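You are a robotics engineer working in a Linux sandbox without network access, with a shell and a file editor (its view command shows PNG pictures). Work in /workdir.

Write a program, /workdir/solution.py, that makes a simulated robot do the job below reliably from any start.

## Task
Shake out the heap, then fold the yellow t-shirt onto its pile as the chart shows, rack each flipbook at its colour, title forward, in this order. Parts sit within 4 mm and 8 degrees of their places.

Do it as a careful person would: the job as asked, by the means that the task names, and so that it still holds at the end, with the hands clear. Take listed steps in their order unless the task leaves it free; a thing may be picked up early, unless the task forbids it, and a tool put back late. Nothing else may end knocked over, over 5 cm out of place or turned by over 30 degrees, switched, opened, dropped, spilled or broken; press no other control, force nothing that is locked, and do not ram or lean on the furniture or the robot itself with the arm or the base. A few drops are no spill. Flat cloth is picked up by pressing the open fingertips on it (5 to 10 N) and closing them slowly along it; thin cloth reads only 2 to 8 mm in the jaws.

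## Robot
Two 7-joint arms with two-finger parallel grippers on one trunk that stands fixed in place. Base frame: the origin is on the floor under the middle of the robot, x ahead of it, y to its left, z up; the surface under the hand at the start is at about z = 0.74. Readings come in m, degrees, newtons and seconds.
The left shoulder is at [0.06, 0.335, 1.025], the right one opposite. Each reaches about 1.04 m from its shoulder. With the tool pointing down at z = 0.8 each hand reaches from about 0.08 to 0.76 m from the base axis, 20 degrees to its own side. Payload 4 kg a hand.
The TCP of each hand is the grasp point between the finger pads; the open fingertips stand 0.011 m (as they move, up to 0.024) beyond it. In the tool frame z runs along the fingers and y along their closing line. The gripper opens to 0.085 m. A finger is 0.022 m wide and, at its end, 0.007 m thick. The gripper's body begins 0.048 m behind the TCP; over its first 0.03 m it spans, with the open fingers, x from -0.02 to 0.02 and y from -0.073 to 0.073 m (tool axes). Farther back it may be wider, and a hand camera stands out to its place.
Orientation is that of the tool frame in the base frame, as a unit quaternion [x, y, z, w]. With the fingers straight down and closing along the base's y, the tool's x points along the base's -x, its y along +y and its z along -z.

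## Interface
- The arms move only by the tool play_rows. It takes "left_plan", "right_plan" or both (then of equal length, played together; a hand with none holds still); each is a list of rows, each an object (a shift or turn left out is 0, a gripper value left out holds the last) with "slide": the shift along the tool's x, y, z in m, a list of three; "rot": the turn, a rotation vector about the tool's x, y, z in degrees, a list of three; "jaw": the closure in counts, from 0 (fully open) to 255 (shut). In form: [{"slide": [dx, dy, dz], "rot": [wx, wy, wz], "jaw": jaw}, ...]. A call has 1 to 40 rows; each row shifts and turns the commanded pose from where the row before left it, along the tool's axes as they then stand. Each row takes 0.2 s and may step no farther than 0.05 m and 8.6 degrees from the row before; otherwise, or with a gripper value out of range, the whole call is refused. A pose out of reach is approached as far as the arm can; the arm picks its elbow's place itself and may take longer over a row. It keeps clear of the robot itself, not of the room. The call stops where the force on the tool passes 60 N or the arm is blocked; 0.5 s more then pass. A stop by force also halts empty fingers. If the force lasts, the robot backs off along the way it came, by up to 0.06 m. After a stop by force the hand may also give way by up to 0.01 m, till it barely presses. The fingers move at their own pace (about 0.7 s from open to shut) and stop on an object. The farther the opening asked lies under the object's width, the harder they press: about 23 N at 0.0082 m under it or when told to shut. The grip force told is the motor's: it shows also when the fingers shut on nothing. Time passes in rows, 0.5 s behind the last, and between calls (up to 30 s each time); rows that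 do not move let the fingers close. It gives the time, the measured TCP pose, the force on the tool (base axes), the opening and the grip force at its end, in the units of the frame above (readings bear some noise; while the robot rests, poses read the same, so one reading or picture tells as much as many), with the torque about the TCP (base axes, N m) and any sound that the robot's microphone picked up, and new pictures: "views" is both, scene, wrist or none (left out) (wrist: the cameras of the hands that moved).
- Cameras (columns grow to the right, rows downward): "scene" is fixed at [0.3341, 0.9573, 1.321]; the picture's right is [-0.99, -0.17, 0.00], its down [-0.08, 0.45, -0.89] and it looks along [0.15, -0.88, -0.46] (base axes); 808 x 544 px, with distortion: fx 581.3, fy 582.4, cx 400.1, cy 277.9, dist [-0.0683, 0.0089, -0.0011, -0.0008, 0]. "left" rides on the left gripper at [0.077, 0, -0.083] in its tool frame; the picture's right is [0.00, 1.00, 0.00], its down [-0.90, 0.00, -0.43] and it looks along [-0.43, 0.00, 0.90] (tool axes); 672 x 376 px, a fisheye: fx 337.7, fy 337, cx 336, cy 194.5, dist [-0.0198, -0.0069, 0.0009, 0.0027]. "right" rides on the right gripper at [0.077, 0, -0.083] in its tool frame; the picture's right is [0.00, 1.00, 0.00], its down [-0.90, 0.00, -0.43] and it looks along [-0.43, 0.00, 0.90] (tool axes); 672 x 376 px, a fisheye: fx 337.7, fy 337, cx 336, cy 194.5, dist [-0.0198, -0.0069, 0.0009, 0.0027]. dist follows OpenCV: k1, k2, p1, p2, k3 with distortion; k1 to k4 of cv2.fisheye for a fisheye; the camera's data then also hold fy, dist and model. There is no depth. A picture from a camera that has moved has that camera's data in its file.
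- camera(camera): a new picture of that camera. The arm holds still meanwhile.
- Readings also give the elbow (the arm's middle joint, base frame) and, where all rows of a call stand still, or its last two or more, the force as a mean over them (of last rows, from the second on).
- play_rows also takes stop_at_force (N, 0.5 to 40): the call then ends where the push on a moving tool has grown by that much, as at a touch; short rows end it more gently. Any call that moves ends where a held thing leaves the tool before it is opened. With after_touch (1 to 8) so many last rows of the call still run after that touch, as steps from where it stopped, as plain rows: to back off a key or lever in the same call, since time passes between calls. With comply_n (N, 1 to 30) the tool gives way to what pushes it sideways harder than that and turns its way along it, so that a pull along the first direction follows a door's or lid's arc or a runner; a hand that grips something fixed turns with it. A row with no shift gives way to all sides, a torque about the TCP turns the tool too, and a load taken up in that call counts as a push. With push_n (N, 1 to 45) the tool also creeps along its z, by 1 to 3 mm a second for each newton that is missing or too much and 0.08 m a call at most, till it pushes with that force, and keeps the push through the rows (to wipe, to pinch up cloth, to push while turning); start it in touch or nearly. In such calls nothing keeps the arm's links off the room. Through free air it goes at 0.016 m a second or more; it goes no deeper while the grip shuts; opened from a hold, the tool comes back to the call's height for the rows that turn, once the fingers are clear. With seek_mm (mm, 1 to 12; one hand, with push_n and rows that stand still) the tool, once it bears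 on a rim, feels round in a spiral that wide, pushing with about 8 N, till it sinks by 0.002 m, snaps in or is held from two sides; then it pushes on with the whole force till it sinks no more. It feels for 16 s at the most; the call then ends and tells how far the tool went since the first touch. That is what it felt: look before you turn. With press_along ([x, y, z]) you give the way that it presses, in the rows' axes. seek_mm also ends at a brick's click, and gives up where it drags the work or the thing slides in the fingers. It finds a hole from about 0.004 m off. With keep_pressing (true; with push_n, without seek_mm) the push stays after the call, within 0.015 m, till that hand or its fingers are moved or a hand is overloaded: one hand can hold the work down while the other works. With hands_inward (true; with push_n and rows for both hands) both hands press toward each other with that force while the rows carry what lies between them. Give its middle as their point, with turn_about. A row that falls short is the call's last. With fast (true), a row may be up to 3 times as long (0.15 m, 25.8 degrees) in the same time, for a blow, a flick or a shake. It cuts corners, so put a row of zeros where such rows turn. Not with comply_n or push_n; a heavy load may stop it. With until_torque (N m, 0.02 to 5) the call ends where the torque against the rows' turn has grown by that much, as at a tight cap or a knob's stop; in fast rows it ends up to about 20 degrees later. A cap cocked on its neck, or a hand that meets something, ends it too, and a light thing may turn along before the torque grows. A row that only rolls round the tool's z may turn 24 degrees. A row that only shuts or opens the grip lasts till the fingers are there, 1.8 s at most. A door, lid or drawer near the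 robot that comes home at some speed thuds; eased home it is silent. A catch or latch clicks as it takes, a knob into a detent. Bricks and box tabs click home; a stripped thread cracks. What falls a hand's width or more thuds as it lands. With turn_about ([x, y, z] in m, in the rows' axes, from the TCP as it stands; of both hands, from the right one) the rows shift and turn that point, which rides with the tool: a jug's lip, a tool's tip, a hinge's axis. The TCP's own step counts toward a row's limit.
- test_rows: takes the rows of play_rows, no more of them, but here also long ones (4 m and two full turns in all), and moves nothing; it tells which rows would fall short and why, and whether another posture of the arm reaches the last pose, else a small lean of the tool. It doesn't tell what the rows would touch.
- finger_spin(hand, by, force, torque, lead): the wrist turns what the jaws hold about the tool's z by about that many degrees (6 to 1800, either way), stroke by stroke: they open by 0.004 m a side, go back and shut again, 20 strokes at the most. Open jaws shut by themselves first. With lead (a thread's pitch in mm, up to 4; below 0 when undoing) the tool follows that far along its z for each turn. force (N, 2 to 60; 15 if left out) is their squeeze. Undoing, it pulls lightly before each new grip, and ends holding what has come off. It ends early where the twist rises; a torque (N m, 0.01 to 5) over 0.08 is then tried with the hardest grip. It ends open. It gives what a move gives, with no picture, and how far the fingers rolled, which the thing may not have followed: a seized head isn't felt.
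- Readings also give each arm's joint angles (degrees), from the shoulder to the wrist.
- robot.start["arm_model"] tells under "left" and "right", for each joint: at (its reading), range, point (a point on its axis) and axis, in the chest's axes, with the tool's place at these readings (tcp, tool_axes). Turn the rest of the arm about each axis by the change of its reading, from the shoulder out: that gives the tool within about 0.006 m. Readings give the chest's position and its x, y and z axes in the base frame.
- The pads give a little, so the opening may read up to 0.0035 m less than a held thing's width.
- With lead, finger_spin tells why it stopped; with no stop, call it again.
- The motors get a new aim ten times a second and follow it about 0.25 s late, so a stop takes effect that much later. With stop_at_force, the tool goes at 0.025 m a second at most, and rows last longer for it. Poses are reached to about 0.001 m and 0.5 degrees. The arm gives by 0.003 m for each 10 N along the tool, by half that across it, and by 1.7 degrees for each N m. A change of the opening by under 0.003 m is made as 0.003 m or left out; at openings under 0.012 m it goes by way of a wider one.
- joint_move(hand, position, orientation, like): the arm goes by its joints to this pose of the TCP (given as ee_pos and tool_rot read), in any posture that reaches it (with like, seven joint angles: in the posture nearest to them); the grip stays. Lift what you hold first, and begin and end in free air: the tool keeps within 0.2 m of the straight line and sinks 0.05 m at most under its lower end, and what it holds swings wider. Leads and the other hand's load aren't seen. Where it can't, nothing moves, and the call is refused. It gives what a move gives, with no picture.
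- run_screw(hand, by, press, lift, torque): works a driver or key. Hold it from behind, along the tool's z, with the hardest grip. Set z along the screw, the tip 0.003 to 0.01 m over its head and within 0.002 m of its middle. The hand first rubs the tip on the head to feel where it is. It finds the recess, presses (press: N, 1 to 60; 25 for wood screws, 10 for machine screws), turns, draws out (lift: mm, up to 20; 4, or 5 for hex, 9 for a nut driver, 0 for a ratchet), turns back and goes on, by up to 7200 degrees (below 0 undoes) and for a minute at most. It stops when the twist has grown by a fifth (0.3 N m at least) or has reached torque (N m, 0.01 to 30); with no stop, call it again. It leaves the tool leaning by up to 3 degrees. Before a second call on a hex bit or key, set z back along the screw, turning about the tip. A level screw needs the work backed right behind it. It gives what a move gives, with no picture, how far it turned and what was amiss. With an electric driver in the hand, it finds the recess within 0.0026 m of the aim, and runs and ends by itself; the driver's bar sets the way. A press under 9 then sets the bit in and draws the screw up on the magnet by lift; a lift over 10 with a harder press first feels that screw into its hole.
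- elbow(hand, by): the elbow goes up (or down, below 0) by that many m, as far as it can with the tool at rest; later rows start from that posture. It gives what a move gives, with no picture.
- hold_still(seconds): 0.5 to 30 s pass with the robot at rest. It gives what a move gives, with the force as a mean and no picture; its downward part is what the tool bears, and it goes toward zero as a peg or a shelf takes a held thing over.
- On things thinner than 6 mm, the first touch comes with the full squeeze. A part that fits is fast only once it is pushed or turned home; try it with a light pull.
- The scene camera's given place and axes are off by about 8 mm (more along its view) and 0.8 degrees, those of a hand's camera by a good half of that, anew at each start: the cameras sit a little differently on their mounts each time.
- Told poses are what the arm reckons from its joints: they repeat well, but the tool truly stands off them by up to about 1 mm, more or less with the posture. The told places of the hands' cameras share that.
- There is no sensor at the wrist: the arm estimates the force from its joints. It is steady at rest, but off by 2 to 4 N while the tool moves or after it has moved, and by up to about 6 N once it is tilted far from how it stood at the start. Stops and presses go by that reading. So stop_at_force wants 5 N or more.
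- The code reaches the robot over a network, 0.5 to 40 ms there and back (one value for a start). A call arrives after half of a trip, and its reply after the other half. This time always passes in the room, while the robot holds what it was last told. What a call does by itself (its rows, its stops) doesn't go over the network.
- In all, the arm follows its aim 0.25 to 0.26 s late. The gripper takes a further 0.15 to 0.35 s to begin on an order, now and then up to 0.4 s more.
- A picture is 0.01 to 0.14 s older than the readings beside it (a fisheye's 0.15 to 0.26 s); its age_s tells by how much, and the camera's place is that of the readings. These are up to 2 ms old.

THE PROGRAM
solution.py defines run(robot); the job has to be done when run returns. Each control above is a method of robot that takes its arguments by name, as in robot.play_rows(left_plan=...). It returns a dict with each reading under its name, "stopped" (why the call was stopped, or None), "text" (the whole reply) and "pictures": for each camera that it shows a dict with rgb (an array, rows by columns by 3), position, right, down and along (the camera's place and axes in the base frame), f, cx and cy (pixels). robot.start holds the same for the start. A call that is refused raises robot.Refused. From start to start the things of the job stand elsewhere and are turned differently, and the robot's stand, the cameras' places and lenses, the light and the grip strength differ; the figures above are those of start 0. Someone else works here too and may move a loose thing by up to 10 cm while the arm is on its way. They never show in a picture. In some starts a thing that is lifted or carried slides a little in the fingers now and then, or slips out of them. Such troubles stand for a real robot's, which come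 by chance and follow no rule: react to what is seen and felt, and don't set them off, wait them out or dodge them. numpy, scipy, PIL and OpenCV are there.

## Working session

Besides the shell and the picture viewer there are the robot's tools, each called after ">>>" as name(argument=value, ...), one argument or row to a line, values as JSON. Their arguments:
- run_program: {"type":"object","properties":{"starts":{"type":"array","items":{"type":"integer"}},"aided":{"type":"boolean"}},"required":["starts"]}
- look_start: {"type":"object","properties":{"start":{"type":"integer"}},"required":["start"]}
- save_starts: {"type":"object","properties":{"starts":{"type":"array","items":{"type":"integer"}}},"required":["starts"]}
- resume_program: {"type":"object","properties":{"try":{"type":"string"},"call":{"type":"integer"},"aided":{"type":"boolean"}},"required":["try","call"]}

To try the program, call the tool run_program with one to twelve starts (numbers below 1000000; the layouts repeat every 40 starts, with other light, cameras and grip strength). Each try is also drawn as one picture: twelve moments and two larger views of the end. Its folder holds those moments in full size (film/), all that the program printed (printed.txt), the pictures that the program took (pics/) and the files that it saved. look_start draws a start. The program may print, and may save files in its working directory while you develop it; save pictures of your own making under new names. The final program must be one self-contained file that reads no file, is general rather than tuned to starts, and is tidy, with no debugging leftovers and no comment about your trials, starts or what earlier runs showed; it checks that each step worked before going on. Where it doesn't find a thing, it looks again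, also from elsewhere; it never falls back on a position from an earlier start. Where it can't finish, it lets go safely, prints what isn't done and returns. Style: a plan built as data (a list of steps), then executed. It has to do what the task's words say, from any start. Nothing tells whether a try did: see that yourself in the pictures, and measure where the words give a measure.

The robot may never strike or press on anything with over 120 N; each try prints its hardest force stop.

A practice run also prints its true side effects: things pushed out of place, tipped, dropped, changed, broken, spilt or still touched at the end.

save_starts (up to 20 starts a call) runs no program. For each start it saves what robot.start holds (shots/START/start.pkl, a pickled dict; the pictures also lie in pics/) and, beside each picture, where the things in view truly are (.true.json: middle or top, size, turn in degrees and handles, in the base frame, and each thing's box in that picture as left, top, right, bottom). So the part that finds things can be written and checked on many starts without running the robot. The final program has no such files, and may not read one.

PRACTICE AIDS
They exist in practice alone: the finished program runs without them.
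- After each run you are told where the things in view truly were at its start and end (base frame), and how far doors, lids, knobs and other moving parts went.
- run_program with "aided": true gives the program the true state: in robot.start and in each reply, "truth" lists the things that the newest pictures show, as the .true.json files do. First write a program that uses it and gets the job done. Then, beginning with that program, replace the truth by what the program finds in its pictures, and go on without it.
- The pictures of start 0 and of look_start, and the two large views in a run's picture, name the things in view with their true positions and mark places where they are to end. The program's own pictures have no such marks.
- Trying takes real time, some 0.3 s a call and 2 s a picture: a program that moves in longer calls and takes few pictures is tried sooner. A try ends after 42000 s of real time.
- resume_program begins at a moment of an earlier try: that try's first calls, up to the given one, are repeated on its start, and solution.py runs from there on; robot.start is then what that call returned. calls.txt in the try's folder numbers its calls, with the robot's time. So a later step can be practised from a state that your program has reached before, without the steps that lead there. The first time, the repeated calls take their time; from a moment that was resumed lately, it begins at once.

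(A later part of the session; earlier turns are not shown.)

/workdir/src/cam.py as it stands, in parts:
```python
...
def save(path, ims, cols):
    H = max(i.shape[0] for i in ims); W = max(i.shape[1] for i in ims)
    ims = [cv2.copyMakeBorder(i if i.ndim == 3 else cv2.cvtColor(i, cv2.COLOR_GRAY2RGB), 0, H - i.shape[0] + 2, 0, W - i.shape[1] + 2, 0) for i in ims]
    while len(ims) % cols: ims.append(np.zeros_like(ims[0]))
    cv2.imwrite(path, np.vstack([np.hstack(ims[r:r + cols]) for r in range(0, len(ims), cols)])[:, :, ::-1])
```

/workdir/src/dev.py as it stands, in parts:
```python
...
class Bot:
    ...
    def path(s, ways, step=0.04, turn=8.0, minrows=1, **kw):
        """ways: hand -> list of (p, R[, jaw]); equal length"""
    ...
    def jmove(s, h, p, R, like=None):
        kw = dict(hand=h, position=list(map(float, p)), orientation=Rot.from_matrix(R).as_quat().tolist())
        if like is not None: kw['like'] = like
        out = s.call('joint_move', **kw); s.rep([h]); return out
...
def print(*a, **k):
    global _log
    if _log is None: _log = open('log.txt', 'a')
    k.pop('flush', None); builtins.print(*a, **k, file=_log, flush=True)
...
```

View /workdir/tmp/m.png

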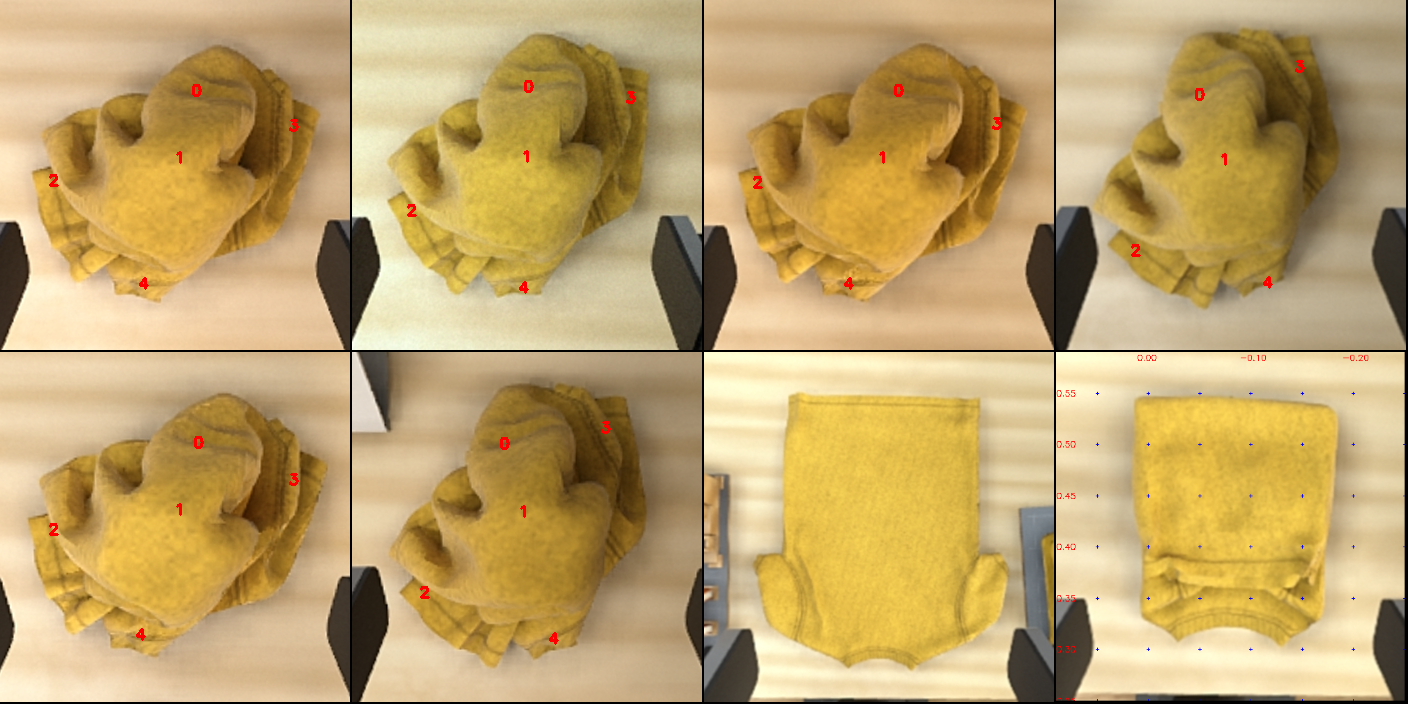

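```bash
mkdir -p /workdir/src/parts; cd /workdir; cat > src/parts/00_head.py <<'E'
"""Shake out, fold and stack the t-shirt, then rack the flipbooks by colour."""
import itertools

import cv2
import numpy as np
from scipy import ndimage
from scipy.optimize import least_squares, linear_sum_assignment
from scipy.spatial.transform import Rotation

HANDS = ("left", "right")
SIDE = {"left": 1, "right": -1}
OTHER = {"left": "right", "right": "left"}
UP = np.array([0.0, 0.0, 1.0])
TABLE = 0.74

# The robot. Tool axes: z along the fingers, y along their closing line, camera on the +x side.
SHOULDER = {hand: np.array([0.06, 0.335 * SIDE[hand], 1.025]) for hand in HANDS}
WRIST_TO_TCP = 0.3095
ARM_SPAN = 0.695
FINGER_TIP = 0.022
CAMERA_PLACE = np.array([0.077, 0.0, -0.083])
CAMERA_AXES = np.array([[0, 1, 0], [-0.9034, 0, -0.4288], [-0.4288, 0, 0.9034]]).T
FINGER_IN_PICTURE = np.array([(35, 380), (75, 295), (130, 280), (185, 228), (238, 228), (240, 310), (205, 380)])
OPEN, SHUT = 0, 255


class Trouble(Exception):
    """A step did not work out."""
E
cat > src/parts/10_geometry.py <<'E'
# ---------------------------------------------------------------- geometry

def vec(*values):
    return np.array(values, float)


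def unit(v):
    return np.asarray(v, float) / np.linalg.norm(v)


def at_height(point, z):
    return vec(point[0], point[1], z)


def turn(axis, degrees):
    return Rotation.from_euler(axis, degrees, degrees=True).as_matrix()


def heading_of(v):
    return float(np.degrees(np.arctan2(v[1], v[0])))


def towards(heading):
    return turn("z", heading)[:, 0]


def wrap(degrees):
    return (degrees + 180.0) % 360.0 - 180.0


class Frame:
    """An upright frame: `ahead` runs along its heading, `left` across it."""

    def __init__(self, origin, heading=0.0):
        self.origin, self.heading = at_height(origin, 0.0), float(heading)
        self.axes = turn("z", heading)

    def point(self, ahead, left=0.0, z=TABLE):
        return self.origin + np.stack(np.broadcast_arrays(ahead, left, z), -1) @ self.axes.T

    def local(self, points):
        return (np.asarray(points)[..., :2] - self.origin[:2]) @ self.axes[:2, :2]

    def moved(self, ahead, left=0.0, by=0.0):
        return Frame(self.point(ahead, left), self.heading + by)


def facing(heading, lean=0.0, roll=0.0):
    """Fingers down, tilted by `lean` toward `heading` and by `roll` to its left; the camera leads."""
    return turn("z", heading) @ turn("x", roll) @ turn("y", -lean) @ np.diag([1.0, -1.0, -1.0])


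def bearing(hand, point):
    return heading_of(point - SHOULDER[hand])


def stretch(hand, place, axes):
    """How far the wrist is from the shoulder at this tool pose."""
    return np.linalg.norm(place - WRIST_TO_TCP * axes[:, 2] - SHOULDER[hand])


def tips_at(point, axes, clear=0.0):
    """The tool pose that puts the lowest edge of the fingertips `clear` above a point."""
    return point - FINGER_TIP * axes[:, 2] + (0.011 * abs(axes[2, 0]) + clear) * UP, axes


def lean_for(hand, points, heading, least=0.0):
    """The smallest lean toward `heading` with which the fingertips reach all the points."""
    for lean in np.arange(least, 75.0):
        if all(stretch(hand, *tips_at(point, facing(heading, lean))) < ARM_SPAN for point in points):
            return lean
    return 75.0


def sight(hand, place, target, heading=0.0):
    """The tool pose whose camera looks at `target` from `place`, or from as near it as the arm gets."""
    place = np.array(place, float)
    for _ in range(80):
        along = unit(target - place)
        right = unit(np.cross(along, towards(heading)))
        axes = np.array([right, np.cross(along, right), along]).T @ CAMERA_AXES.T
        tcp = place - axes @ CAMERA_PLACE
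        if stretch(hand, tcp, axes) < ARM_SPAN:
            break
        place -= 0.01 * towards(bearing(hand, place))
    return tcp, axes
E
cat > src/parts/20_view.py <<'E'
# ---------------------------------------------------------------- pictures

class View:
    """A hand camera's picture. `mount` is that camera's shift and turn from its told place."""

    def __init__(self, picture, mount):
        self.rgb = np.asarray(picture["rgb"])
        self.mount = mount
        self.told_place = np.array(picture["position"], float)
        self.told_axes = np.array([picture["right"], picture["down"], picture["along"]], float).T
        self.focal = vec(picture["f"], picture["fy"])
        self.middle = vec(picture["cx"], picture["cy"])
        self.lens = np.append(np.asarray(picture["dist"], float)[::-1], 1.0)
        self.free = np.ones(self.rgb.shape[:2], np.uint8)
        mirrored = FINGER_IN_PICTURE * (-1, 1) + (self.rgb.shape[1], 0)
        cv2.fillPoly(self.free, [FINGER_IN_PICTURE, mirrored], 0)

    @property
    def place(self):
        return self.told_place + self.told_axes @ self.mount[:3]

    @property
    def axes(self):
        return self.told_axes @ Rotation.from_rotvec(self.mount[3:]).as_matrix()

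    def pixels(self, points):
        seen = (points - self.place) @ self.axes
        radius = np.linalg.norm(seen[..., :2], axis=-1, keepdims=True) + 1e-9
        angle = np.arctan2(radius, seen[..., 2:])
        bent = angle * np.polyval(self.lens, np.minimum(angle, 1.4) ** 2)
        return self.middle + self.focal * seen[..., :2] * bent / radius

    def rays(self, pixels):
        flat = (np.asarray(pixels, float) - self.middle) / self.focal
        bent = np.linalg.norm(flat, axis=-1, keepdims=True) + 1e-9
        angle = bent
        for _ in range(4):
            angle = bent / np.polyval(self.lens, angle ** 2)
        return np.concatenate([flat / bent * np.sin(angle), np.cos(angle)], -1) @ self.axes.T

    def sample(self, points):
        """The colours at a grid of points, and which of them are in the picture, clear of the fingers."""
        where = self.pixels(points).astype(np.float32)
        colours = cv2.remap(self.rgb.astype(np.float32), where, None, cv2.INTER_LINEAR)
        return colours, cv2.remap(self.free, where, None, cv2.INTER_NEAREST) > 0


class Patch:
    """A level grid of points about a frame's origin: rows run ahead, columns to the left."""

    def __init__(self, frame, ahead, left, z, pitch):
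        self.frame, self.z, self.pitch = frame, z, pitch
        self.ahead = pitch * np.arange(-round(ahead / pitch), round(ahead / pitch) + 1)
        self.left = pitch * np.arange(-round(left / pitch), round(left / pitch) + 1)
        self.points = frame.point(self.ahead[:, None], self.left[None, :], z)

    def point(self, row, column):
        return self.frame.point(self.ahead[0] + self.pitch * row, self.left[0] + self.pitch * column, self.z)


def calibrate(views):
    """Fit the views' common mount so that the rays to features which two of them show meet."""
    mount, sift, matcher = views[0].mount, cv2.SIFT_create(contrastThreshold=0.015), cv2.BFMatcher()
    features = [sift.detectAndCompute(cv2.cvtColor(view.rgb, cv2.COLOR_RGB2GRAY), view.free) for view in views]
    pairs = []
    for i, j in itertools.combinations(range(len(views)), 2):
        (spots_i, marks_i), (spots_j, marks_j) = features[i], features[j]
        if min(len(spots_i), len(spots_j)) < 2:
            continue
        good = [a for a, b in matcher.knnMatch(marks_i, marks_j, k=2) if a.distance < 0.75 * b.distance]
        if good:
            pairs.append((views[i], np.array([spots_i[m.queryIdx].pt for m in good]),
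                          views[j], np.array([spots_j[m.trainIdx].pt for m in good])))
    expected = np.repeat([0.003, 0.005], 3)

    def misses(scaled):
        mount[:] = scaled * expected
        found = [scaled]
        for a, pixels_a, b, pixels_b in pairs:
            base = unit(b.place - a.place)
            normal_a, normal_b = np.cross(base, a.rays(pixels_a)), np.cross(base, b.rays(pixels_b))
            spread = np.sqrt(np.sum(normal_a ** 2 + normal_b ** 2, 1))
            found.append(a.focal[0] * np.cross(normal_a, normal_b) @ base / spread)
        return np.concatenate(found)

    scaled = np.zeros(6)
    for tolerance in (3.0, 1.0, 0.5):
        scaled = least_squares(misses, scaled, loss="cauchy", f_scale=tolerance).x
    agreeing = int(np.sum(np.abs(misses(scaled)[6:]) < 1.0))
    if agreeing < 40:
        mount[:] = 0.0
    return agreeing >= 40
E
cat > src/parts/30_rig.py <<'E'
# ---------------------------------------------------------------- arms

class Rig:
    """The robot's controls in terms of base-frame poses: a pose is (place, axes)."""

    def __init__(self, robot):
        self.robot = robot
        self.state = dict(robot.start)
        self.mounts = {hand: np.zeros(6) for hand in HANDS}
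        self.aims = {}

    def call(self, control, **arguments):
        try:
            reply = getattr(self.robot, control)(**arguments)
        except self.robot.Refused as refusal:
            raise Trouble(f"{control} was refused: {refusal}") from refusal
        self.state.update(reply)
        return reply

    def pose(self, hand):
        return vec(*self.state[hand + "_ee_pos"]), Rotation.from_quat(self.state[hand + "_tool_rot"]).as_matrix()

    def opening(self, hand):
        return self.state[hand + "_opening"]

    def force(self, hand):
        return vec(*self.state[hand + "_ft_force"])

    def commanded(self, hand):
        """Where rows start from: an arm that presses on something stands short of its aim."""
        if hand in self.aims and np.linalg.norm(self.force(hand)) > 3.5:
            return self.aims[hand]
        return self.pose(hand)

    def follow(self, ways, step=0.045, twist=8.0, slack=0.012, **options):
        """Lead the hands together through their ways, lists of (place, axes) or (place, axes, jaw).

        Returns why a touch stopped them, if `stop_at_force` is given and one did."""
        here = {hand: self.commanded(hand) for hand in ways}
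        plans = {hand: [] for hand in ways}
        for goals in zip(*ways.values()):
            legs = {hand: (goal[0] - here[hand][0], Rotation.from_matrix(here[hand][1].T @ goal[1]).as_rotvec())
                    for hand, goal in zip(ways, goals)}
            count = max(1, *(int(np.ceil(max(np.linalg.norm(shift) / step, np.degrees(np.linalg.norm(spin)) / twist)))
                             for shift, spin in legs.values()))
            for hand, goal in zip(ways, goals):
                shift, spin = legs[hand]
                for k in range(count):
                    axes = here[hand][1] @ Rotation.from_rotvec(spin * k / count).as_matrix()
                    row = {"slide": (axes.T @ shift / count).tolist(), "rot": np.degrees(spin / count).tolist()}
                    plans[hand].append({**row, "jaw": int(goal[2])} if len(goal) > 2 else row)
                here[hand] = goal[:2]
        stopped = None
        for first in range(0, len(next(iter(plans.values()))), 40):
            rows = {hand + "_plan": plan[first:first + 40] for hand, plan in plans.items()}
            stopped = self.call("play_rows", **rows, **options).get("stopped")
            if stopped:
                break
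        missed = [hand for hand in ways if np.linalg.norm(self.pose(hand)[0] - here[hand][0]) > slack]
        if not (stopped or missed):
            self.aims.update(here)
            return None
        for hand in ways:
            self.aims.pop(hand, None)
        if stopped and "stop_at_force" in options:
            return stopped
        raise Trouble(stopped or f"the {missed[0]} hand fell short of its place")

    def move(self, goals, **options):
        return self.follow({hand: [goal] for hand, goal in goals.items()}, **options)

    def dash(self, ways):
        self.follow(ways, step=0.12, twist=20.0, fast=True)

    def travel(self, hand, place, axes):
        """Go through free air by the joints, which also sets the elbow back on top."""
        azimuth = bearing(hand, place - WRIST_TO_TCP * axes[:, 2])
        like = [-SIDE[hand] * azimuth, 20, 0, 85, 0, 75, 0]
        self.aims.pop(hand, None)
        try:
            self.call("joint_move", hand=hand, position=place.tolist(), like=like,
                      orientation=Rotation.from_matrix(axes).as_quat().tolist())
        except Trouble:
            self.move({hand: (place, axes)})
        if np.linalg.norm(self.pose(hand)[0] - place) > 0.012:
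            raise Trouble(f"the {hand} hand did not get to its place")

    def jaws(self, closures):
        self.call("play_rows", **{hand + "_plan": [{"jaw": int(jaw)}] for hand, jaw in closures.items()})

    def look(self, hand):
        return View(self.call("camera", camera=hand)["pictures"][hand], self.mounts[hand])

    def settle(self):
        self.call("hold_still", seconds=0.5)
E
cat > src/build.py <<'E'
import glob
open('/workdir/src/main.py','w').write('\n\n'.join(open(f).read() for f in sorted(glob.glob('/workdir/src/parts/*.py'))))
E
cat > src/hook.py <<'E'
"""dev logging around main"""
import sys, os, time, builtins, json, pickle, traceback
sys.path.insert(0, '/workdir/src')
import numpy as np, cv2
np.set_printoptions(precision=4, suppress=True, linewidth=200)
import main
from main import *
_log = None
def log(*a):
    global _log
    if _log is None: _log = open('log.txt', 'a')
    builtins.print(*a, file=_log, flush=True)
def start_no(): return int(os.getcwd().split('start')[-1].split('_')[0])
def run_no(): return int(os.path.basename(os.getcwd()).split('_')[0])
N = [0]
def install():
    main.print = log
    inner = main.Rig.call
    def call(self, control, **kw):
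        t = time.time(); f = sys._getframe(1); names = []
        while f and len(names) < 5:
            if f.f_code.co_filename.endswith(('main.py', 'solution.py')): names.append(f.f_code.co_name)
            f = f.f_back
        try: out = inner(self, control, **kw)
        except main.Trouble as e:
            log('   REFUSED', control, '<'.join(names), str(e)[:300]); raise
        N[0] += 1
        extra = {k: v for k, v in out.items() if not k.startswith(('left_', 'right_', 'chest', 'left j', 'right j')) and k not in ('text', 'truth', 'pictures', 'time', 'stopped', 'taken')}
        log(N[0], control, kw.get('camera', ''), '<'.join(names), 't %.1f' % self.state['time'], 'real %.0f' % (time.time() - t), out.get('stopped') or '', extra or '')
        for h in main.HANDS:
            if h + '_plan' in kw or kw.get('hand') == h:
                log('      ', h[0], self.pose(h)[0], 'F', self.state[h + '_ft_force'], 'op', self.state[h + '_opening'], self.state[h + '_gripper_force'], 'q', np.round(self.state[h + '_joint angles']).astype(int).tolist())
        if control == 'camera':
            for t_ in out.get('truth') or []:
                if t_['name'] == 'yellow t-shirt': log('       TRUTH', {k: v for k, v in t_.items() if k not in ('name', 'box')})
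        return out
    main.Rig.call = call
def load(path, mount=None):
    d = json.load(open(path[:-4] + '.json')); d['rgb'] = cv2.imread(path)[:, :, ::-1].copy()
    return main.View(d, np.zeros(6) if mount is None else mount)
def truth(s):
    T = []
    for c in ('scene', 'left', 'right'):
        try: d = json.load(open(f'/workdir/shots/{s % 40}/pics/000_{c}.true.json'))
        except OSError: continue
        T += [t for t in d['things'] if not any(u['centre'] == t['centre'] for u in T)]
    return T
def show(path, ims, cols, flip=True):
    ims = [np.clip(i * (255 if i.dtype == bool else 1), 0, 255).astype(np.uint8) for i in ims]
    if flip: ims = [i[::-1, ::-1] for i in ims]
    import cam; cam.save(path, [np.ascontiguousarray(i) for i in ims], cols)
E
python3 src/build.py; cat > solution.py <<'E'
import sys; sys.path.insert(0,'/workdir/src')
from hook import *
def run(robot):
    install(); rig = Rig(robot)
    T = {t['name']: t for t in truth(start_no())}
    k = vec(*T['sales rack board']['centre']); c = vec(*T['yellow t-shirt']['centre'])
    for h, p in (('left', vec(0.52, 0.28, TABLE)), ('right', vec(0.60, -0.30, TABLE))):
        rig.travel(h, *sight(h, p + 0.54 * UP, p))
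    for h in HANDS: rig.look(h)
    tg = {'left': at_height(k, 0.79), 'right': vec(k[0] + 0.06, k[1] - 0.68, 0.78)}
    for (dx, dy, z, hd) in ((0, 0, 0.30, 0), (0.0, 0.12, 0.26, -65), (0.10, 0.0, 0.26, 0), (0.0, -0.12, 0.26, 65), (-0.07, 0, 0.26, 0)):
        for h in HANDS: rig.travel(h, *sight(h, tg[h] + vec(dx, dy, z), tg[h], hd))
        rig.settle()
        for h in HANDS: rig.look(h)
    for (dx, z, tx) in ((0.10, 0.17, 0.10), (0.0, 0.19, 0.09), (-0.06, 0.2, -0.08)):
        rig.travel('left', *sight('left', tg['left'] + vec(dx, 0, z + 0.04), tg['left'] + vec(tx, 0, 0)))
        rig.settle(); rig.look('left')
    rig.travel('right', *sight('right', c + vec(-0.05, 0.04, 0.3), at_height(c, TABLE))); rig.look('right')
E
```

```text
(no output)
```

>>> run_program(
  starts=[47,32,18,37,20,2,31,13],
)

```text
start 47: the program crashed; ended at 64 s after 26 calls; force stops 0; side effects: none; picture: runs/020_start47/film.png
truly, at the start (base frame, m): yellow t-shirt middle [0.723, -0.424, 0.774], its own corners (two of the hem, then the upper outer ends) [[0.791, -0.438, 0.742], [0.736, -0.426, 0.741], [0.716, -0.326, 0.741], [0.763, -0.516, 0.745]], the middle of its top edge [0.635, -0.398, 0.742], 21% lying open; pocket flipbook middle [0.365, 0.213, 0.801], turned -90.0 degrees; pocket flipbook middle [0.42, 0.297, 0.801], turned -90.0 degrees; pocket flipbook middle [0.31, 0.213, 0.801], turned -90.0 degrees; pocket flipbook middle [0.42, 0.213, 0.801], turned -90.0 degrees; pocket flipbook middle [0.31, 0.297, 0.801], turned -90.0 degrees; pocket flipbook middle [0.365, 0.297, 0.801], turned -90.0 degrees; sales rack middle [0.533, 0.255, 0.781], turned -90.0 degrees; sales rack board middle [0.445, 0.255, 0.75], turned -90.0 degrees;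 folded yellow t-shirt middle [0.418, -0.429, 0.78], turned -85.0 degrees; folded yellow t-shirt middle [0.43, -0.422, 0.759], turned -88.0 degrees; shirt pile board middle [0.423, -0.424, 0.744], turned -87.0 degrees
truly, at the end (base frame, m): yellow t-shirt middle [0.723, -0.424, 0.774], its own corners (two of the hem, then the upper outer ends) [[0.791, -0.438, 0.742], [0.736, -0.426, 0.741], [0.716, -0.326, 0.741], [0.763, -0.516, 0.745]], the middle of its top edge [0.635, -0.398, 0.742], 21% lying open; pocket flipbook middle [0.365, 0.213, 0.801], turned -90.0 degrees; pocket flipbook middle [0.42, 0.297, 0.801], turned -90.0 degrees; pocket flipbook middle [0.31, 0.213, 0.801], turned -90.0 degrees; pocket flipbook middle [0.42, 0.213, 0.801], turned -90.0 degrees; pocket flipbook middle [0.31, 0.297, 0.801], turned -90.0 degrees; pocket flipbook middle [0.365, 0.297, 0.801], turned -90.0 degrees; folded yellow t-shirt middle [0.418, -0.429, 0.78], turned -85.0 degrees; sales rack board middle [0.445, 0.255, 0.75], turned -90.0 degrees; folded yellow t-shirt middle [0.43, -0.422, 0.759], turned -88.0 degrees; shirt pile board middle [0.423, -0.424, 0.744], turned -87.0 degrees; sales rack middle [0.533, 0.255, 0.781], turned -90.0 degrees
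Traceback (most recent call last):
  File "/workdir/src/main.py", line 226, in call
    reply = getattr(self.robot, control)(**arguments)
Refused: it found no way there; nothing moved

The above exception was the direct cause of the following exception:

Traceback (most recent call last):
  File "/workdir/src/main.py", line 293, in travel
    self.call("joint_move", hand=hand, position=place.tolist(), like=like,
    ~~~~~~~~~^^^^^^^^^^^^^^^^^^^^^^^^^^^^^^^^^^^^^^^^^^^^^^^^^^^^^^^^^^^^^
  File "/workdir/src/hook.py", line 24, in call
    try: out = inner(self, control, **kw)
               ~~~~~^^^^^^^^^^^^^^^^^^^^^
  File "/workdir/src/main.py", line 228, in call
    raise Trouble(f"{control} was refused: {refusal}") from refusal
main.Trouble: joint_move was refused: it found no way there; nothing moved

During handling of the above exception, another exception occurred:

Traceback (most recent call last):
  File "solution.py", line 12, in run
    for h in HANDS: rig.travel(h, *sight(h, tg[h] + vec(dx, dy, z), tg[h], hd))
                    ~~~~~~~~~~^^^^^^^^^^^^^^^^^^^^^^^^^^^^^^^^^^^^^^^^^^^^^^^^^
  File "/workdir/src/main.py", line 296, in travel
    self.move({hand: (place, axes)})
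    ~~~~~~~~~^^^^^^^^^^^^^^^^^^^^^^^
  File "/workdir/src/main.py", line 282, in move
    return self.follow({hand: [goal] for hand, goal in goals.items()}, **options)
           ~~~~~~~~~~~^^^^^^^^^^^^^^^^^^^^^^^^^^^^^^^^^^^^^^^^^^^^^^^^^^^^^^^^^^^
  File "/workdir/src/main.py", line 279, in follow
    raise Trouble(stopped or f"the {missed[0]} hand fell short of its place")
main.Trouble: the left hand fell short of its place

start 32: the program crashed; ended at 62 s after 27 calls; force stops 0; side effects: none; picture: runs/020_start32/film.png
truly, at the start (base frame, m): yellow t-shirt middle [0.763, -0.325, 0.774], its own corners (two of the hem, then the upper outer ends) [[0.832, -0.318, 0.742], [0.776, -0.323, 0.741], [0.726, -0.234, 0.741], [0.83, -0.4, 0.745]], the middle of its top edge [0.671, -0.329, 0.742], 21% lying open; pocket flipbook middle [0.365, 0.313, 0.801], turned -90.0 degrees; pocket flipbook middle [0.42, 0.397, 0.801], turned -90.0 degrees; pocket flipbook middle [0.31, 0.313, 0.801], turned -90.0 degrees; pocket flipbook middle [0.42, 0.313, 0.801], turned -90.0 degrees; pocket flipbook middle [0.31, 0.397, 0.801], turned -90.0 degrees; pocket flipbook middle [0.365, 0.397, 0.801], turned -90.0 degrees; sales rack middle [0.533, 0.355, 0.781], turned -90.0 degrees; sales rack board middle [0.445, 0.355, 0.75], turned -90.0 degrees; folded yellow t-shirt middle [0.44, -0.372, 0.78], turned -76.0 degrees; folded yellow t-shirt middle [0.451, -0.36, 0.759], turned -79.0 degrees; shirt pile board middle [0.444, -0.366, 0.744], turned -78.0 degrees
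truly, at the end (base frame, m): yellow t-shirt middle [0.763, -0.325, 0.774], its own corners (two of the hem, then the upper outer ends) [[0.832, -0.318, 0.742], [0.776, -0.323, 0.741], [0.726, -0.234, 0.741], [0.83, -0.4, 0.745]], the middle of its top edge [0.671, -0.329, 0.742], 21% lying open; pocket flipbook middle [0.365, 0.313, 0.801], turned -90.0 degrees; pocket flipbook middle [0.42, 0.397, 0.801], turned -90.0 degrees; pocket flipbook middle [0.31, 0.313, 0.801], turned -90.0 degrees; pocket flipbook middle [0.42, 0.313, 0.801], turned -90.0 degrees; pocket flipbook middle [0.31, 0.397, 0.801], turned -90.0 degrees; pocket flipbook middle [0.365, 0.397, 0.801], turned -90.0 degrees; folded yellow t-shirt middle [0.44, -0.372, 0.78], turned -76.0 degrees; folded yellow t-shirt middle [0.451, -0.36, 0.759], turned -79.0 degrees; shirt pile board middle [0.444, -0.366, 0.744], turned -78.0 degrees; sales rack board middle [0.445, 0.355, 0.75], turned -90.0 degrees; sales rack middle [0.533, 0.355, 0.781], turned -90.0 degrees
Traceback (most recent call last):
  File "/workdir/src/main.py", line 226, in call
    reply = getattr(self.robot, control)(**arguments)
Refused: it found no way there; nothing moved

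The above exception was the direct cause of the following exception:

Traceback (most recent call last):
  File "/workdir/src/main.py", line 293, in travel
    self.call("joint_move", hand=hand, position=place.tolist(), like=like,
    ~~~~~~~~~^^^^^^^^^^^^^^^^^^^^^^^^^^^^^^^^^^^^^^^^^^^^^^^^^^^^^^^^^^^^^
  File "/workdir/src/hook.py", line 24, in call
    try: out = inner(self, control, **kw)
               ~~~~~^^^^^^^^^^^^^^^^^^^^^
  File "/workdir/src/main.py", line 228, in call
    raise Trouble(f"{control} was refused: {refusal}") from refusal
main.Trouble: joint_move was refused: it found no way there; nothing moved

During handling of the above exception, another exception occurred:

Traceback (most recent call last):
  File "solution.py", line 12, in run
    for h in HANDS: rig.travel(h, *sight(h, tg[h] + vec(dx, dy, z), tg[h], hd))
                    ~~~~~~~~~~^^^^^^^^^^^^^^^^^^^^^^^^^^^^^^^^^^^^^^^^^^^^^^^^^
  File "/workdir/src/main.py", line 296, in travel
    self.move({hand: (place, axes)})
    ~~~~~~~~~^^^^^^^^^^^^^^^^^^^^^^^
  File "/workdir/src/main.py", line 282, in move
    return self.follow({hand: [goal] for hand, goal in goals.items()}, **options)
           ~~~~~~~~~~~^^^^^^^^^^^^^^^^^^^^^^^^^^^^^^^^^^^^^^^^^^^^^^^^^^^^^^^^^^^
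  File "/workdir/src/main.py", line 279, in follow
    raise Trouble(stopped or f"the {missed[0]} hand fell short of its place")
main.Trouble: the left hand fell short of its place

start 18: the program ran to its end; ended at 85 s after 41 calls; force stops 0; side effects: none; picture: runs/020_start18/film.png
truly, at the start (base frame, m): yellow t-shirt middle [0.791, -0.638, 0.774], its own corners (two of the hem, then the upper outer ends) [[0.858, -0.656, 0.742], [0.804, -0.641, 0.741], [0.788, -0.54, 0.741], [0.828, -0.732, 0.745]], the middle of its top edge [0.704, -0.61, 0.742], 21% lying open; pocket flipbook middle [0.415, -0.037, 0.801], turned -90.0 degrees; pocket flipbook middle [0.47, 0.047, 0.801], turned -90.0 degrees; pocket flipbook middle [0.36, -0.037, 0.801], turned -90.0 degrees; pocket flipbook middle [0.47, -0.037, 0.801], turned -90.0 degrees; pocket flipbook middle [0.36, 0.047, 0.801], turned -90.0 degrees; pocket flipbook middle [0.415, 0.047, 0.801], turned -90.0 degrees; sales rack board middle [0.495, 0.005, 0.75], turned -90.0 degrees; folded yellow t-shirt middle [0.484, -0.701, 0.78], turned -99.0 degrees; folded yellow t-shirt middle [0.493, -0.704, 0.759], turned -102.0 degrees; sales rack middle [0.583, 0.005, 0.781], turned -90.0 degrees; shirt pile board middle [0.489, -0.697, 0.744], turned -101.0 degrees
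truly, at the end (base frame, m): yellow t-shirt middle [0.791, -0.638, 0.774], its own corners (two of the hem, then the upper outer ends) [[0.858, -0.656, 0.742], [0.804, -0.641, 0.741], [0.788, -0.54, 0.741], [0.828, -0.732, 0.745]], the middle of its top edge [0.704, -0.61, 0.742], 21% lying open; pocket flipbook middle [0.415, -0.037, 0.801], turned -90.0 degrees; pocket flipbook middle [0.47, 0.047, 0.801], turned -90.0 degrees; pocket flipbook middle [0.36, -0.037, 0.801], turned -90.0 degrees; pocket flipbook middle [0.47, -0.037, 0.801], turned -90.0 degrees; pocket flipbook middle [0.36, 0.047, 0.801], turned -90.0 degrees; pocket flipbook middle [0.415, 0.047, 0.801], turned -90.0 degrees; sales rack board middle [0.495, 0.005, 0.75], turned -90.0 degrees; sales rack middle [0.583, 0.005, 0.781], turned -90.0 degrees; folded yellow t-shirt middle [0.484, -0.701, 0.78], turned -99.0 degrees; folded yellow t-shirt middle [0.493, -0.704, 0.759], turned -102.0 degrees; shirt pile board middle [0.489, -0.697, 0.744], turned -101.0 degrees

start 37: the program ran to its end; ended at 89 s after 41 calls; force stops 0; side effects: none; picture: runs/020_start37/film.png
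truly, at the start (base frame, m): yellow t-shirt middle [0.724, 0.074, 0.774], its own corners (two of the hem, then the upper outer ends) [[0.79, 0.093, 0.742], [0.736, 0.078, 0.741], [0.671, 0.157, 0.741], [0.803, 0.012, 0.745]], the middle of its top edge [0.634, 0.054, 0.742], 21% lying open; pocket flipbook middle [0.315, 0.663, 0.801], turned -90.0 degrees; pocket flipbook middle [0.37, 0.747, 0.801], turned -90.0 degrees; pocket flipbook middle [0.26, 0.663, 0.801], turned -90.0 degrees; pocket flipbook middle [0.37, 0.663, 0.801], turned -90.0 degrees; pocket flipbook middle [0.26, 0.747, 0.801], turned -90.0 degrees; pocket flipbook middle [0.315, 0.747, 0.801], turned -90.0 degrees; folded yellow t-shirt middle [0.37, 0.005, 0.78], turned -91.0 degrees; folded yellow t-shirt middle [0.38, 0.007, 0.759], turned -93.0 degrees; sales rack board middle [0.395, 0.705, 0.75], turned -90.0 degrees; sales rack middle [0.483, 0.705, 0.781], turned -90.0 degrees; shirt pile board middle [0.376, 0.01, 0.744], turned -92.0 degrees
truly, at the end (base frame, m): yellow t-shirt middle [0.724, 0.074, 0.774], its own corners (two of the hem, then the upper outer ends) [[0.79, 0.093, 0.742], [0.736, 0.078, 0.741], [0.671, 0.157, 0.741], [0.803, 0.012, 0.745]], the middle of its top edge [0.634, 0.054, 0.742], 21% lying open; pocket flipbook middle [0.315, 0.663, 0.801], turned -90.0 degrees; pocket flipbook middle [0.37, 0.747, 0.801], turned -90.0 degrees; pocket flipbook middle [0.26, 0.663, 0.801], turned -90.0 degrees; pocket flipbook middle [0.37, 0.663, 0.801], turned -90.0 degrees; pocket flipbook middle [0.26, 0.747, 0.801], turned -90.0 degrees; pocket flipbook middle [0.315, 0.747, 0.801], turned -90.0 degrees; sales rack board middle [0.395, 0.705, 0.75], turned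 -90.0 degrees; sales rack middle [0.483, 0.705, 0.781], turned -90.0 degrees; folded yellow t-shirt middle [0.37, 0.005, 0.78], turned -91.0 degrees; folded yellow t-shirt middle [0.38, 0.007, 0.759], turned -93.0 degrees; shirt pile board middle [0.376, 0.01, 0.744], turned -92.0 degrees; folding chart middle [0.894, 0.396, 0.873], turned -89.0 degrees

start 20: the program ran to its end; ended at 79 s after 41 calls; force stops 0; side effects: none; picture: runs/020_start20/film.png
truly, at the start (base frame, m): yellow t-shirt middle [0.916, -0.438, 0.774], its own corners (two of the hem, then the upper outer ends) [[0.98, -0.411, 0.742], [0.928, -0.432, 0.741], [0.853, -0.363, 0.741], [1.004, -0.49, 0.745]], the middle of its top edge [0.831, -0.47, 0.742], 21% lying open; pocket flipbook middle [0.515, 0.163, 0.801], turned -90.0 degrees; pocket flipbook middle [0.57, 0.247, 0.801], turned -90.0 degrees; pocket flipbook middle [0.46, 0.163, 0.801], turned -90.0 degrees; pocket flipbook middle [0.57, 0.163, 0.801], turned -90.0 degrees; pocket flipbook middle [0.46, 0.247, 0.801], turned -90.0 degrees; pocket flipbook middle [0.515, 0.247, 0.801], turned -90.0 degrees; sales rack board middle [0.595, 0.205, 0.75], turned -90.0 degrees; sales rack middle [0.683, 0.205, 0.781], turned -90.0 degrees
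truly, at the end (base frame, m): yellow t-shirt middle [0.916, -0.438, 0.774], its own corners (two of the hem, then the upper outer ends) [[0.98, -0.411, 0.742], [0.928, -0.432, 0.741], [0.853, -0.363, 0.741], [1.004, -0.49, 0.745]], the middle of its top edge [0.831, -0.47, 0.742], 21% lying open; pocket flipbook middle [0.515, 0.163, 0.801], turned -90.0 degrees; pocket flipbook middle [0.57, 0.247, 0.801], turned -90.0 degrees; pocket flipbook middle [0.46, 0.163, 0.801], turned -90.0 degrees; pocket flipbook middle [0.57, 0.163, 0.801], turned -90.0 degrees; pocket flipbook middle [0.46, 0.247, 0.801], turned -90.0 degrees; pocket flipbook middle [0.515, 0.247, 0.801], turned -90.0 degrees; sales rack board middle [0.595, 0.205, 0.75], turned -90.0 degrees; sales rack middle [0.683, 0.205, 0.781], turned -90.0 degrees; folded yellow t-shirt middle [0.614, -0.504, 0.78], turned -87.0 degrees; folded yellow t-shirt middle [0.625, -0.499, 0.759], turned -90.0 degrees; shirt pile board middle [0.619, -0.499, 0.744], turned -88.0 degrees

start 2: the program crashed; ended at 70 s after 26 calls; force stops 0; side effects: none; picture: runs/020_start2/film.png
truly, at the start (base frame, m): yellow t-shirt middle [0.696, -0.458, 0.774], its own corners (two of the hem, then the upper outer ends) [[0.765, -0.451, 0.742], [0.709, -0.456, 0.741], [0.659, -0.367, 0.741], [0.763, -0.533, 0.745]], the middle of its top edge [0.605, -0.461, 0.742], 21% lying open; pocket flipbook middle [0.315, 0.163, 0.801], turned -90.0 degrees; pocket flipbook middle [0.37, 0.247, 0.801], turned -90.0 degrees; pocket flipbook middle [0.26, 0.163, 0.801], turned -90.0 degrees; pocket flipbook middle [0.37, 0.163, 0.801], turned -90.0 degrees; pocket flipbook middle [0.26, 0.247, 0.801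], turned -90.0 degrees; pocket flipbook middle [0.315, 0.247, 0.801], turned -90.0 degrees; sales rack middle [0.483, 0.205, 0.781], turned -90.0 degrees; sales rack board middle [0.395, 0.205, 0.75], turned -90.0 degrees; folded yellow t-shirt middle [0.36, -0.539, 0.78], turned -90.0 degrees; folded yellow t-shirt middle [0.37, -0.536, 0.759], turned -93.0 degrees; shirt pile board middle [0.365, -0.534, 0.744], turned -92.0 degrees
truly, at the end (base frame, m): yellow t-shirt middle [0.696, -0.458, 0.774], its own corners (two of the hem, then the upper outer ends) [[0.765, -0.451, 0.742], [0.709, -0.456, 0.741], [0.659, -0.367, 0.741], [0.763, -0.533, 0.745]], the middle of its top edge [0.605, -0.461, 0.742], 21% lying open; pocket flipbook middle [0.315, 0.163, 0.801], turned -90.0 degrees; pocket flipbook middle [0.37, 0.247, 0.801], turned -90.0 degrees; pocket flipbook middle [0.26, 0.163, 0.801], turned -90.0 degrees; pocket flipbook middle [0.37, 0.163, 0.801], turned -90.0 degrees; pocket flipbook middle [0.26, 0.247, 0.801], turned -90.0 degrees; pocket flipbook middle [0.315, 0.247, 0.801], turned -90.0 degrees; folded yellow t-shirt middle [0.36, -0.539, 0.78], turned -90.0 degrees; folded yellow t-shirt middle [0.37, -0.536, 0.759], turned -93.0 degrees; sales rack board middle [0.395, 0.205, 0.75], turned -90.0 degrees; shirt pile board middle [0.365, -0.534, 0.744], turned -92.0 degrees; sales rack middle [0.483, 0.205, 0.781], turned -90.0 degrees
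Traceback (most recent call last):
  File "/workdir/src/main.py", line 226, in call
    reply = getattr(self.robot, control)(**arguments)
Refused: it found no way there; nothing moved

The above exception was the direct cause of the following exception:

Traceback (most recent call last):
  File "/workdir/src/main.py", line 293, in travel
    self.call("joint_move", hand=hand, position=place.tolist(), like=like,
    ~~~~~~~~~^^^^^^^^^^^^^^^^^^^^^^^^^^^^^^^^^^^^^^^^^^^^^^^^^^^^^^^^^^^^^
  File "/workdir/src/hook.py", line 24, in call
    try: out = inner(self, control, **kw)
               ~~~~~^^^^^^^^^^^^^^^^^^^^^
  File "/workdir/src/main.py", line 228, in call
    raise Trouble(f"{control} was refused: {refusal}") from refusal
main.Trouble: joint_move was refused: it found no way there; nothing moved

During handling of the above exception, another exception occurred:

Traceback (most recent call last):
  File "solution.py", line 12, in run
    for h in HANDS: rig.travel(h, *sight(h, tg[h] + vec(dx, dy, z), tg[h], hd))
                    ~~~~~~~~~~^^^^^^^^^^^^^^^^^^^^^^^^^^^^^^^^^^^^^^^^^^^^^^^^^
  File "/workdir/src/main.py", line 296, in travel
    self.move({hand: (place, axes)})
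    ~~~~~~~~~^^^^^^^^^^^^^^^^^^^^^^^
  File "/workdir/src/main.py", line 282, in move
    return self.follow({hand: [goal] for hand, goal in goals.items()}, **options)
           ~~~~~~~~~~~^^^^^^^^^^^^^^^^^^^^^^^^^^^^^^^^^^^^^^^^^^^^^^^^^^^^^^^^^^^
  File "/workdir/src/main.py", line 279, in follow
    raise Trouble(stopped or f"the {missed[0]} hand fell short of its place")
main.Trouble: the left hand fell short of its place

start 31: the program ran to its end; ended at 87 s after 40 calls; force stops 0; side effects: none; picture: runs/020_start31/film.png
truly, at the start (base frame, m): yellow t-shirt middle [0.935, -0.409, 0.774], its own corners (two of the hem, then the upper outer ends) [[1.003, -0.419, 0.742], [0.948, -0.41, 0.741], [0.922, -0.312, 0.741], [0.981, -0.499, 0.745]], the middle of its top edge [0.846, -0.39, 0.742], 21% lying open; pocket flipbook middle [0.515, 0.213, 0.801], turned -90.0 degrees; pocket flipbook middle [0.57, 0.297, 0.801], turned -90.0 degrees; pocket flipbook middle [0.46, 0.213, 0.801], turned -90.0 degrees; pocket flipbook middle [0.57, 0.213, 0.801], turned -90.0 degrees; pocket flipbook middle [0.46, 0.297, 0.801], turned -90.0 degrees; pocket flipbook middle [0.515, 0.297, 0.801], turned -90.0 degrees; sales rack board middle [0.595, 0.255, 0.75], turned -90.0 degrees; sales rack middle [0.683, 0.255, 0.781], turned -90.0 degrees; folded yellow t-shirt middle [0.583, -0.5, 0.78], turned -92.0 degrees; folded yellow t-shirt middle [0.593, -0.498, 0.759], turned -94.0 degrees
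truly, at the end (base frame, m): yellow t-shirt middle [0.935, -0.409, 0.774], its own corners (two of the hem, then the upper outer ends) [[1.003, -0.419, 0.742], [0.948, -0.41, 0.741], [0.922, -0.312, 0.741], [0.981, -0.499, 0.745]], the middle of its top edge [0.846, -0.39, 0.742], 21% lying open; pocket flipbook middle [0.515, 0.213, 0.801], turned -90.0 degrees; pocket flipbook middle [0.57, 0.297, 0.801], turned -90.0 degrees; pocket flipbook middle [0.46, 0.213, 0.801], turned -90.0 degrees; pocket flipbook middle [0.57, 0.213, 0.801], turned -90.0 degrees; pocket flipbook middle [0.46, 0.297, 0.801], turned -90.0 degrees; pocket flipbook middle [0.515, 0.297, 0.801], turned -90.0 degrees; sales rack board middle [0.595, 0.255, 0.75], turned -90.0 degrees; sales rack middle [0.683, 0.255, 0.781], turned -90.0 degrees; folded yellow t-shirt middle [0.583, -0.5, 0.78], turned -92.0 degrees; folded yellow t-shirt middle [0.593, -0.498, 0.759], turned -94.0 degrees; shirt pile board middle [0.589, -0.495, 0.744], turned -93.0 degrees

start 13: the program crashed; ended at 63 s after 26 calls; force stops 0; side effects: none; picture: runs/020_start13/film.png
truly, at the start (base frame, m): yellow t-shirt middle [0.819, -0.384, 0.774], its own corners (two of the hem, then the upper outer ends) [[0.883, -0.408, 0.742], [0.831, -0.388, 0.741], [0.826, -0.286, 0.741], [0.845, -0.481, 0.745]], the middle of its top edge [0.735, -0.346, 0.742], 21% lying open; pocket flipbook middle [0.415, 0.263, 0.801], turned -90.0 degrees; pocket flipbook middle [0.47, 0.347, 0.801], turned -90.0 degrees; pocket flipbook middle [0.36, 0.263, 0.801], turned -90.0 degrees; pocket flipbook middle [0.47, 0.263, 0.801], turned -90.0 degrees; pocket flipbook middle [0.36, 0.347,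 0.801], turned -90.0 degrees; pocket flipbook middle [0.415, 0.347, 0.801], turned -90.0 degrees; sales rack middle [0.583, 0.305, 0.781], turned -90.0 degrees; sales rack board middle [0.495, 0.305, 0.75], turned -90.0 degrees
truly, at the end (base frame, m): yellow t-shirt middle [0.819, -0.384, 0.774], its own corners (two of the hem, then the upper outer ends) [[0.883, -0.408, 0.742], [0.831, -0.388, 0.741], [0.826, -0.286, 0.741], [0.845, -0.481, 0.745]], the middle of its top edge [0.735, -0.346, 0.742], 21% lying open; pocket flipbook middle [0.415, 0.263, 0.801], turned -90.0 degrees; pocket flipbook middle [0.47, 0.347, 0.801], turned -90.0 degrees; pocket flipbook middle [0.36, 0.263, 0.801], turned -90.0 degrees; pocket flipbook middle [0.47, 0.263, 0.801], turned -90.0 degrees; pocket flipbook middle [0.36, 0.347, 0.801], turned -90.0 degrees; pocket flipbook middle [0.415, 0.347, 0.801], turned -90.0 degrees; folded yellow t-shirt middle [0.507, -0.447, 0.78], turned -92.0 degrees; folded yellow t-shirt middle [0.517, -0.446, 0.759], turned -94.0 degrees; shirt pile board middle [0.513, -0.442, 0.744], turned -93.0 degrees; sales rack board middle [0.495, 0.305, 0.75], turned -90.0 degrees; sales rack middle [0.583, 0.305, 0.781], turned -90.0 degrees
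Traceback (most recent call last):
  File "/workdir/src/main.py", line 226, in call
    reply = getattr(self.robot, control)(**arguments)
Refused: it found no way there; nothing moved

The above exception was the direct cause of the following exception:

Traceback (most recent call last):
  File "/workdir/src/main.py", line 293, in travel
    self.call("joint_move", hand=hand, position=place.tolist(), like=like,
    ~~~~~~~~~^^^^^^^^^^^^^^^^^^^^^^^^^^^^^^^^^^^^^^^^^^^^^^^^^^^^^^^^^^^^^
  File "/workdir/src/hook.py", line 24, in call
    try: out = inner(self, control, **kw)
               ~~~~~^^^^^^^^^^^^^^^^^^^^^
  File "/workdir/src/main.py", line 228, in call
    raise Trouble(f"{control} was refused: {refusal}") from refusal
main.Trouble: joint_move was refused: it found no way there; nothing moved

During handling of the above exception, another exception occurred:

Traceback (most recent call last):
  File "solution.py", line 12, in run
    for h in HANDS: rig.travel(h, *sight(h, tg[h] + vec(dx, dy, z), tg[h], hd))
                    ~~~~~~~~~~^^^^^^^^^^^^^^^^^^^^^^^^^^^^^^^^^^^^^^^^^^^^^^^^^
  File "/workdir/src/main.py", line 296, in travel
    self.move({hand: (place, axes)})
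    ~~~~~~~~~^^^^^^^^^^^^^^^^^^^^^^^
  File "/workdir/src/main.py", line 282, in move
    return self.follow({hand: [goal] for hand, goal in goals.items()}, **options)
           ~~~~~~~~~~~^^^^^^^^^^^^^^^^^^^^^^^^^^^^^^^^^^^^^^^^^^^^^^^^^^^^^^^^^^^
  File "/workdir/src/main.py", line 279, in follow
    raise Trouble(stopped or f"the {missed[0]} hand fell short of its place")
main.Trouble: the left hand fell short of its place
```

```bash
cd /workdir; grep -v camera runs/020_start47/log.txt | cut -c1-250; tail -5 runs/020_start2/log.txt | cut -c1-300; ls runs/020_start20/pics | grep png | tr '\n' ' '
```

```text
1 joint_move  travel<run t 8.4 real 19  
       l [0.4862 0.2798 1.1723] F [0.7, 0.2, 0.9] op 0.0852 0.0 q [-16, -2, -25, 90, 3, 66, -9]
2 joint_move  travel<run t 16.5 real 21  
       r [ 0.5656 -0.3     1.172 ] F [0.6, 1.6, 0.4] op 0.0852 0.1 q [2, 8, -4, 80, 3, 67, -5]
5 joint_move  travel<run t 19.1 real 6  
       l [0.411  0.2553 0.9819] F [2.1, -0.3, 1.3] op 0.0852 0.1 q [14, -3, -4, 129, 15, 31, -30]
6 joint_move  travel<run t 22.2 real 8  
       r [ 0.4709 -0.4252  0.9722] F [2.0, 1.9, 1.7] op 0.0852 0.0 q [15, 6, 38, 122, -26, 32, 41]
7 hold_still  settle<run t 23.2 real 3  
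10 joint_move  travel<run t 30.2 real 16  
       l [0.4292 0.357  0.9393] F [0.3, 0.5, 0.3] op 0.0852 0.1 q [-78, 45, -60, 112, -13, 51, 93]
11 joint_move  travel<run t 36.6 real 16  
       r [ 0.4898 -0.3227  0.9291] F [-1.8, -0.1, 0.9] op 0.0852 0.1 q [75, 55, 74, 108, -4, 48, -71]
12 hold_still  settle<run t 37.7 real 3  
15 joint_move  travel<run t 44.1 real 15  
       l [0.4745 0.2547 0.9611] F [-0.3, 1.7, 0.8] op 0.0852 0.1 q [-3, 18, -18, 102, 8, 56, -18]
16 joint_move  travel<run t 49.1 real 12  
       r [ 0.5345 -0.4252  0.9515] F [-0.7, 0.0, -1.7] op 0.0852 0.1 q [-20, 26, -12, 91, 5, 59, 7]
17 hold_still  settle<run t 50.1 real 3  
20 joint_move  travel<run t 55.0 real 13  
       l [0.4296 0.1533 0.9395] F [-0.1, 1.2, -0.5] op 0.0852 0.0 q [82, 48, 52, 93, 10, 73, -100]
21 joint_move  travel<run t 60.1 real 13  
       r [ 0.4893 -0.5273  0.9292] F [2.5, 0.7, 1.1] op 0.0852 0.0 q [-75, 58, -54, 78, -2, 76, 93]
22 hold_still  settle<run t 61.1 real 4  
   REFUSED joint_move travel<run joint_move was refused: it found no way there; nothing moved
25 play_rows  follow<move<travel<run t 63.7 real 7  {'left hand out of reach, approached as far as the arm can': 'row 8 (row 8: joint 4 at its end (1 is at the shoulder); short by 0.013 m and 7.0 degrees)'}
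       l [0.3831 0.2327 0.9382] F [0.3, 0.1, 0.8] op 0.0852 0.2 q [114, 12, 75, 145, 69, 24, -117]
23 camera left look<run t 67.3 real 2  
24 camera right look<run t 67.3 real 2  
   REFUSED joint_move travel<run joint_move was refused: it found no way there; nothing moved
25 play_rows  follow<move<travel<run t 69.8 real 6  {'left hand out of reach, approached as far as the arm can': 'row 8 (row 8: joint 4 at its end (1 is at the shoulder); short by 0.007 m and 4.0 degrees)'}
       l [0.33   0.1879 0.9372] F [0.0, 1.2, 0.8] op 0.0851 0.1 q [120, 8, 58, 145, 63, 37, -127]
000_left.png 000_right.png 000_scene.png 005_left.png 006_right.png 011_left.png 012_right.png 018_left.png 019_right.png 025_left.png 026_right.png 032_left.png 033_right.png 039_left.png 040_right.png 043_left.png 047_left.png 051_left.png 053_right.png 
```

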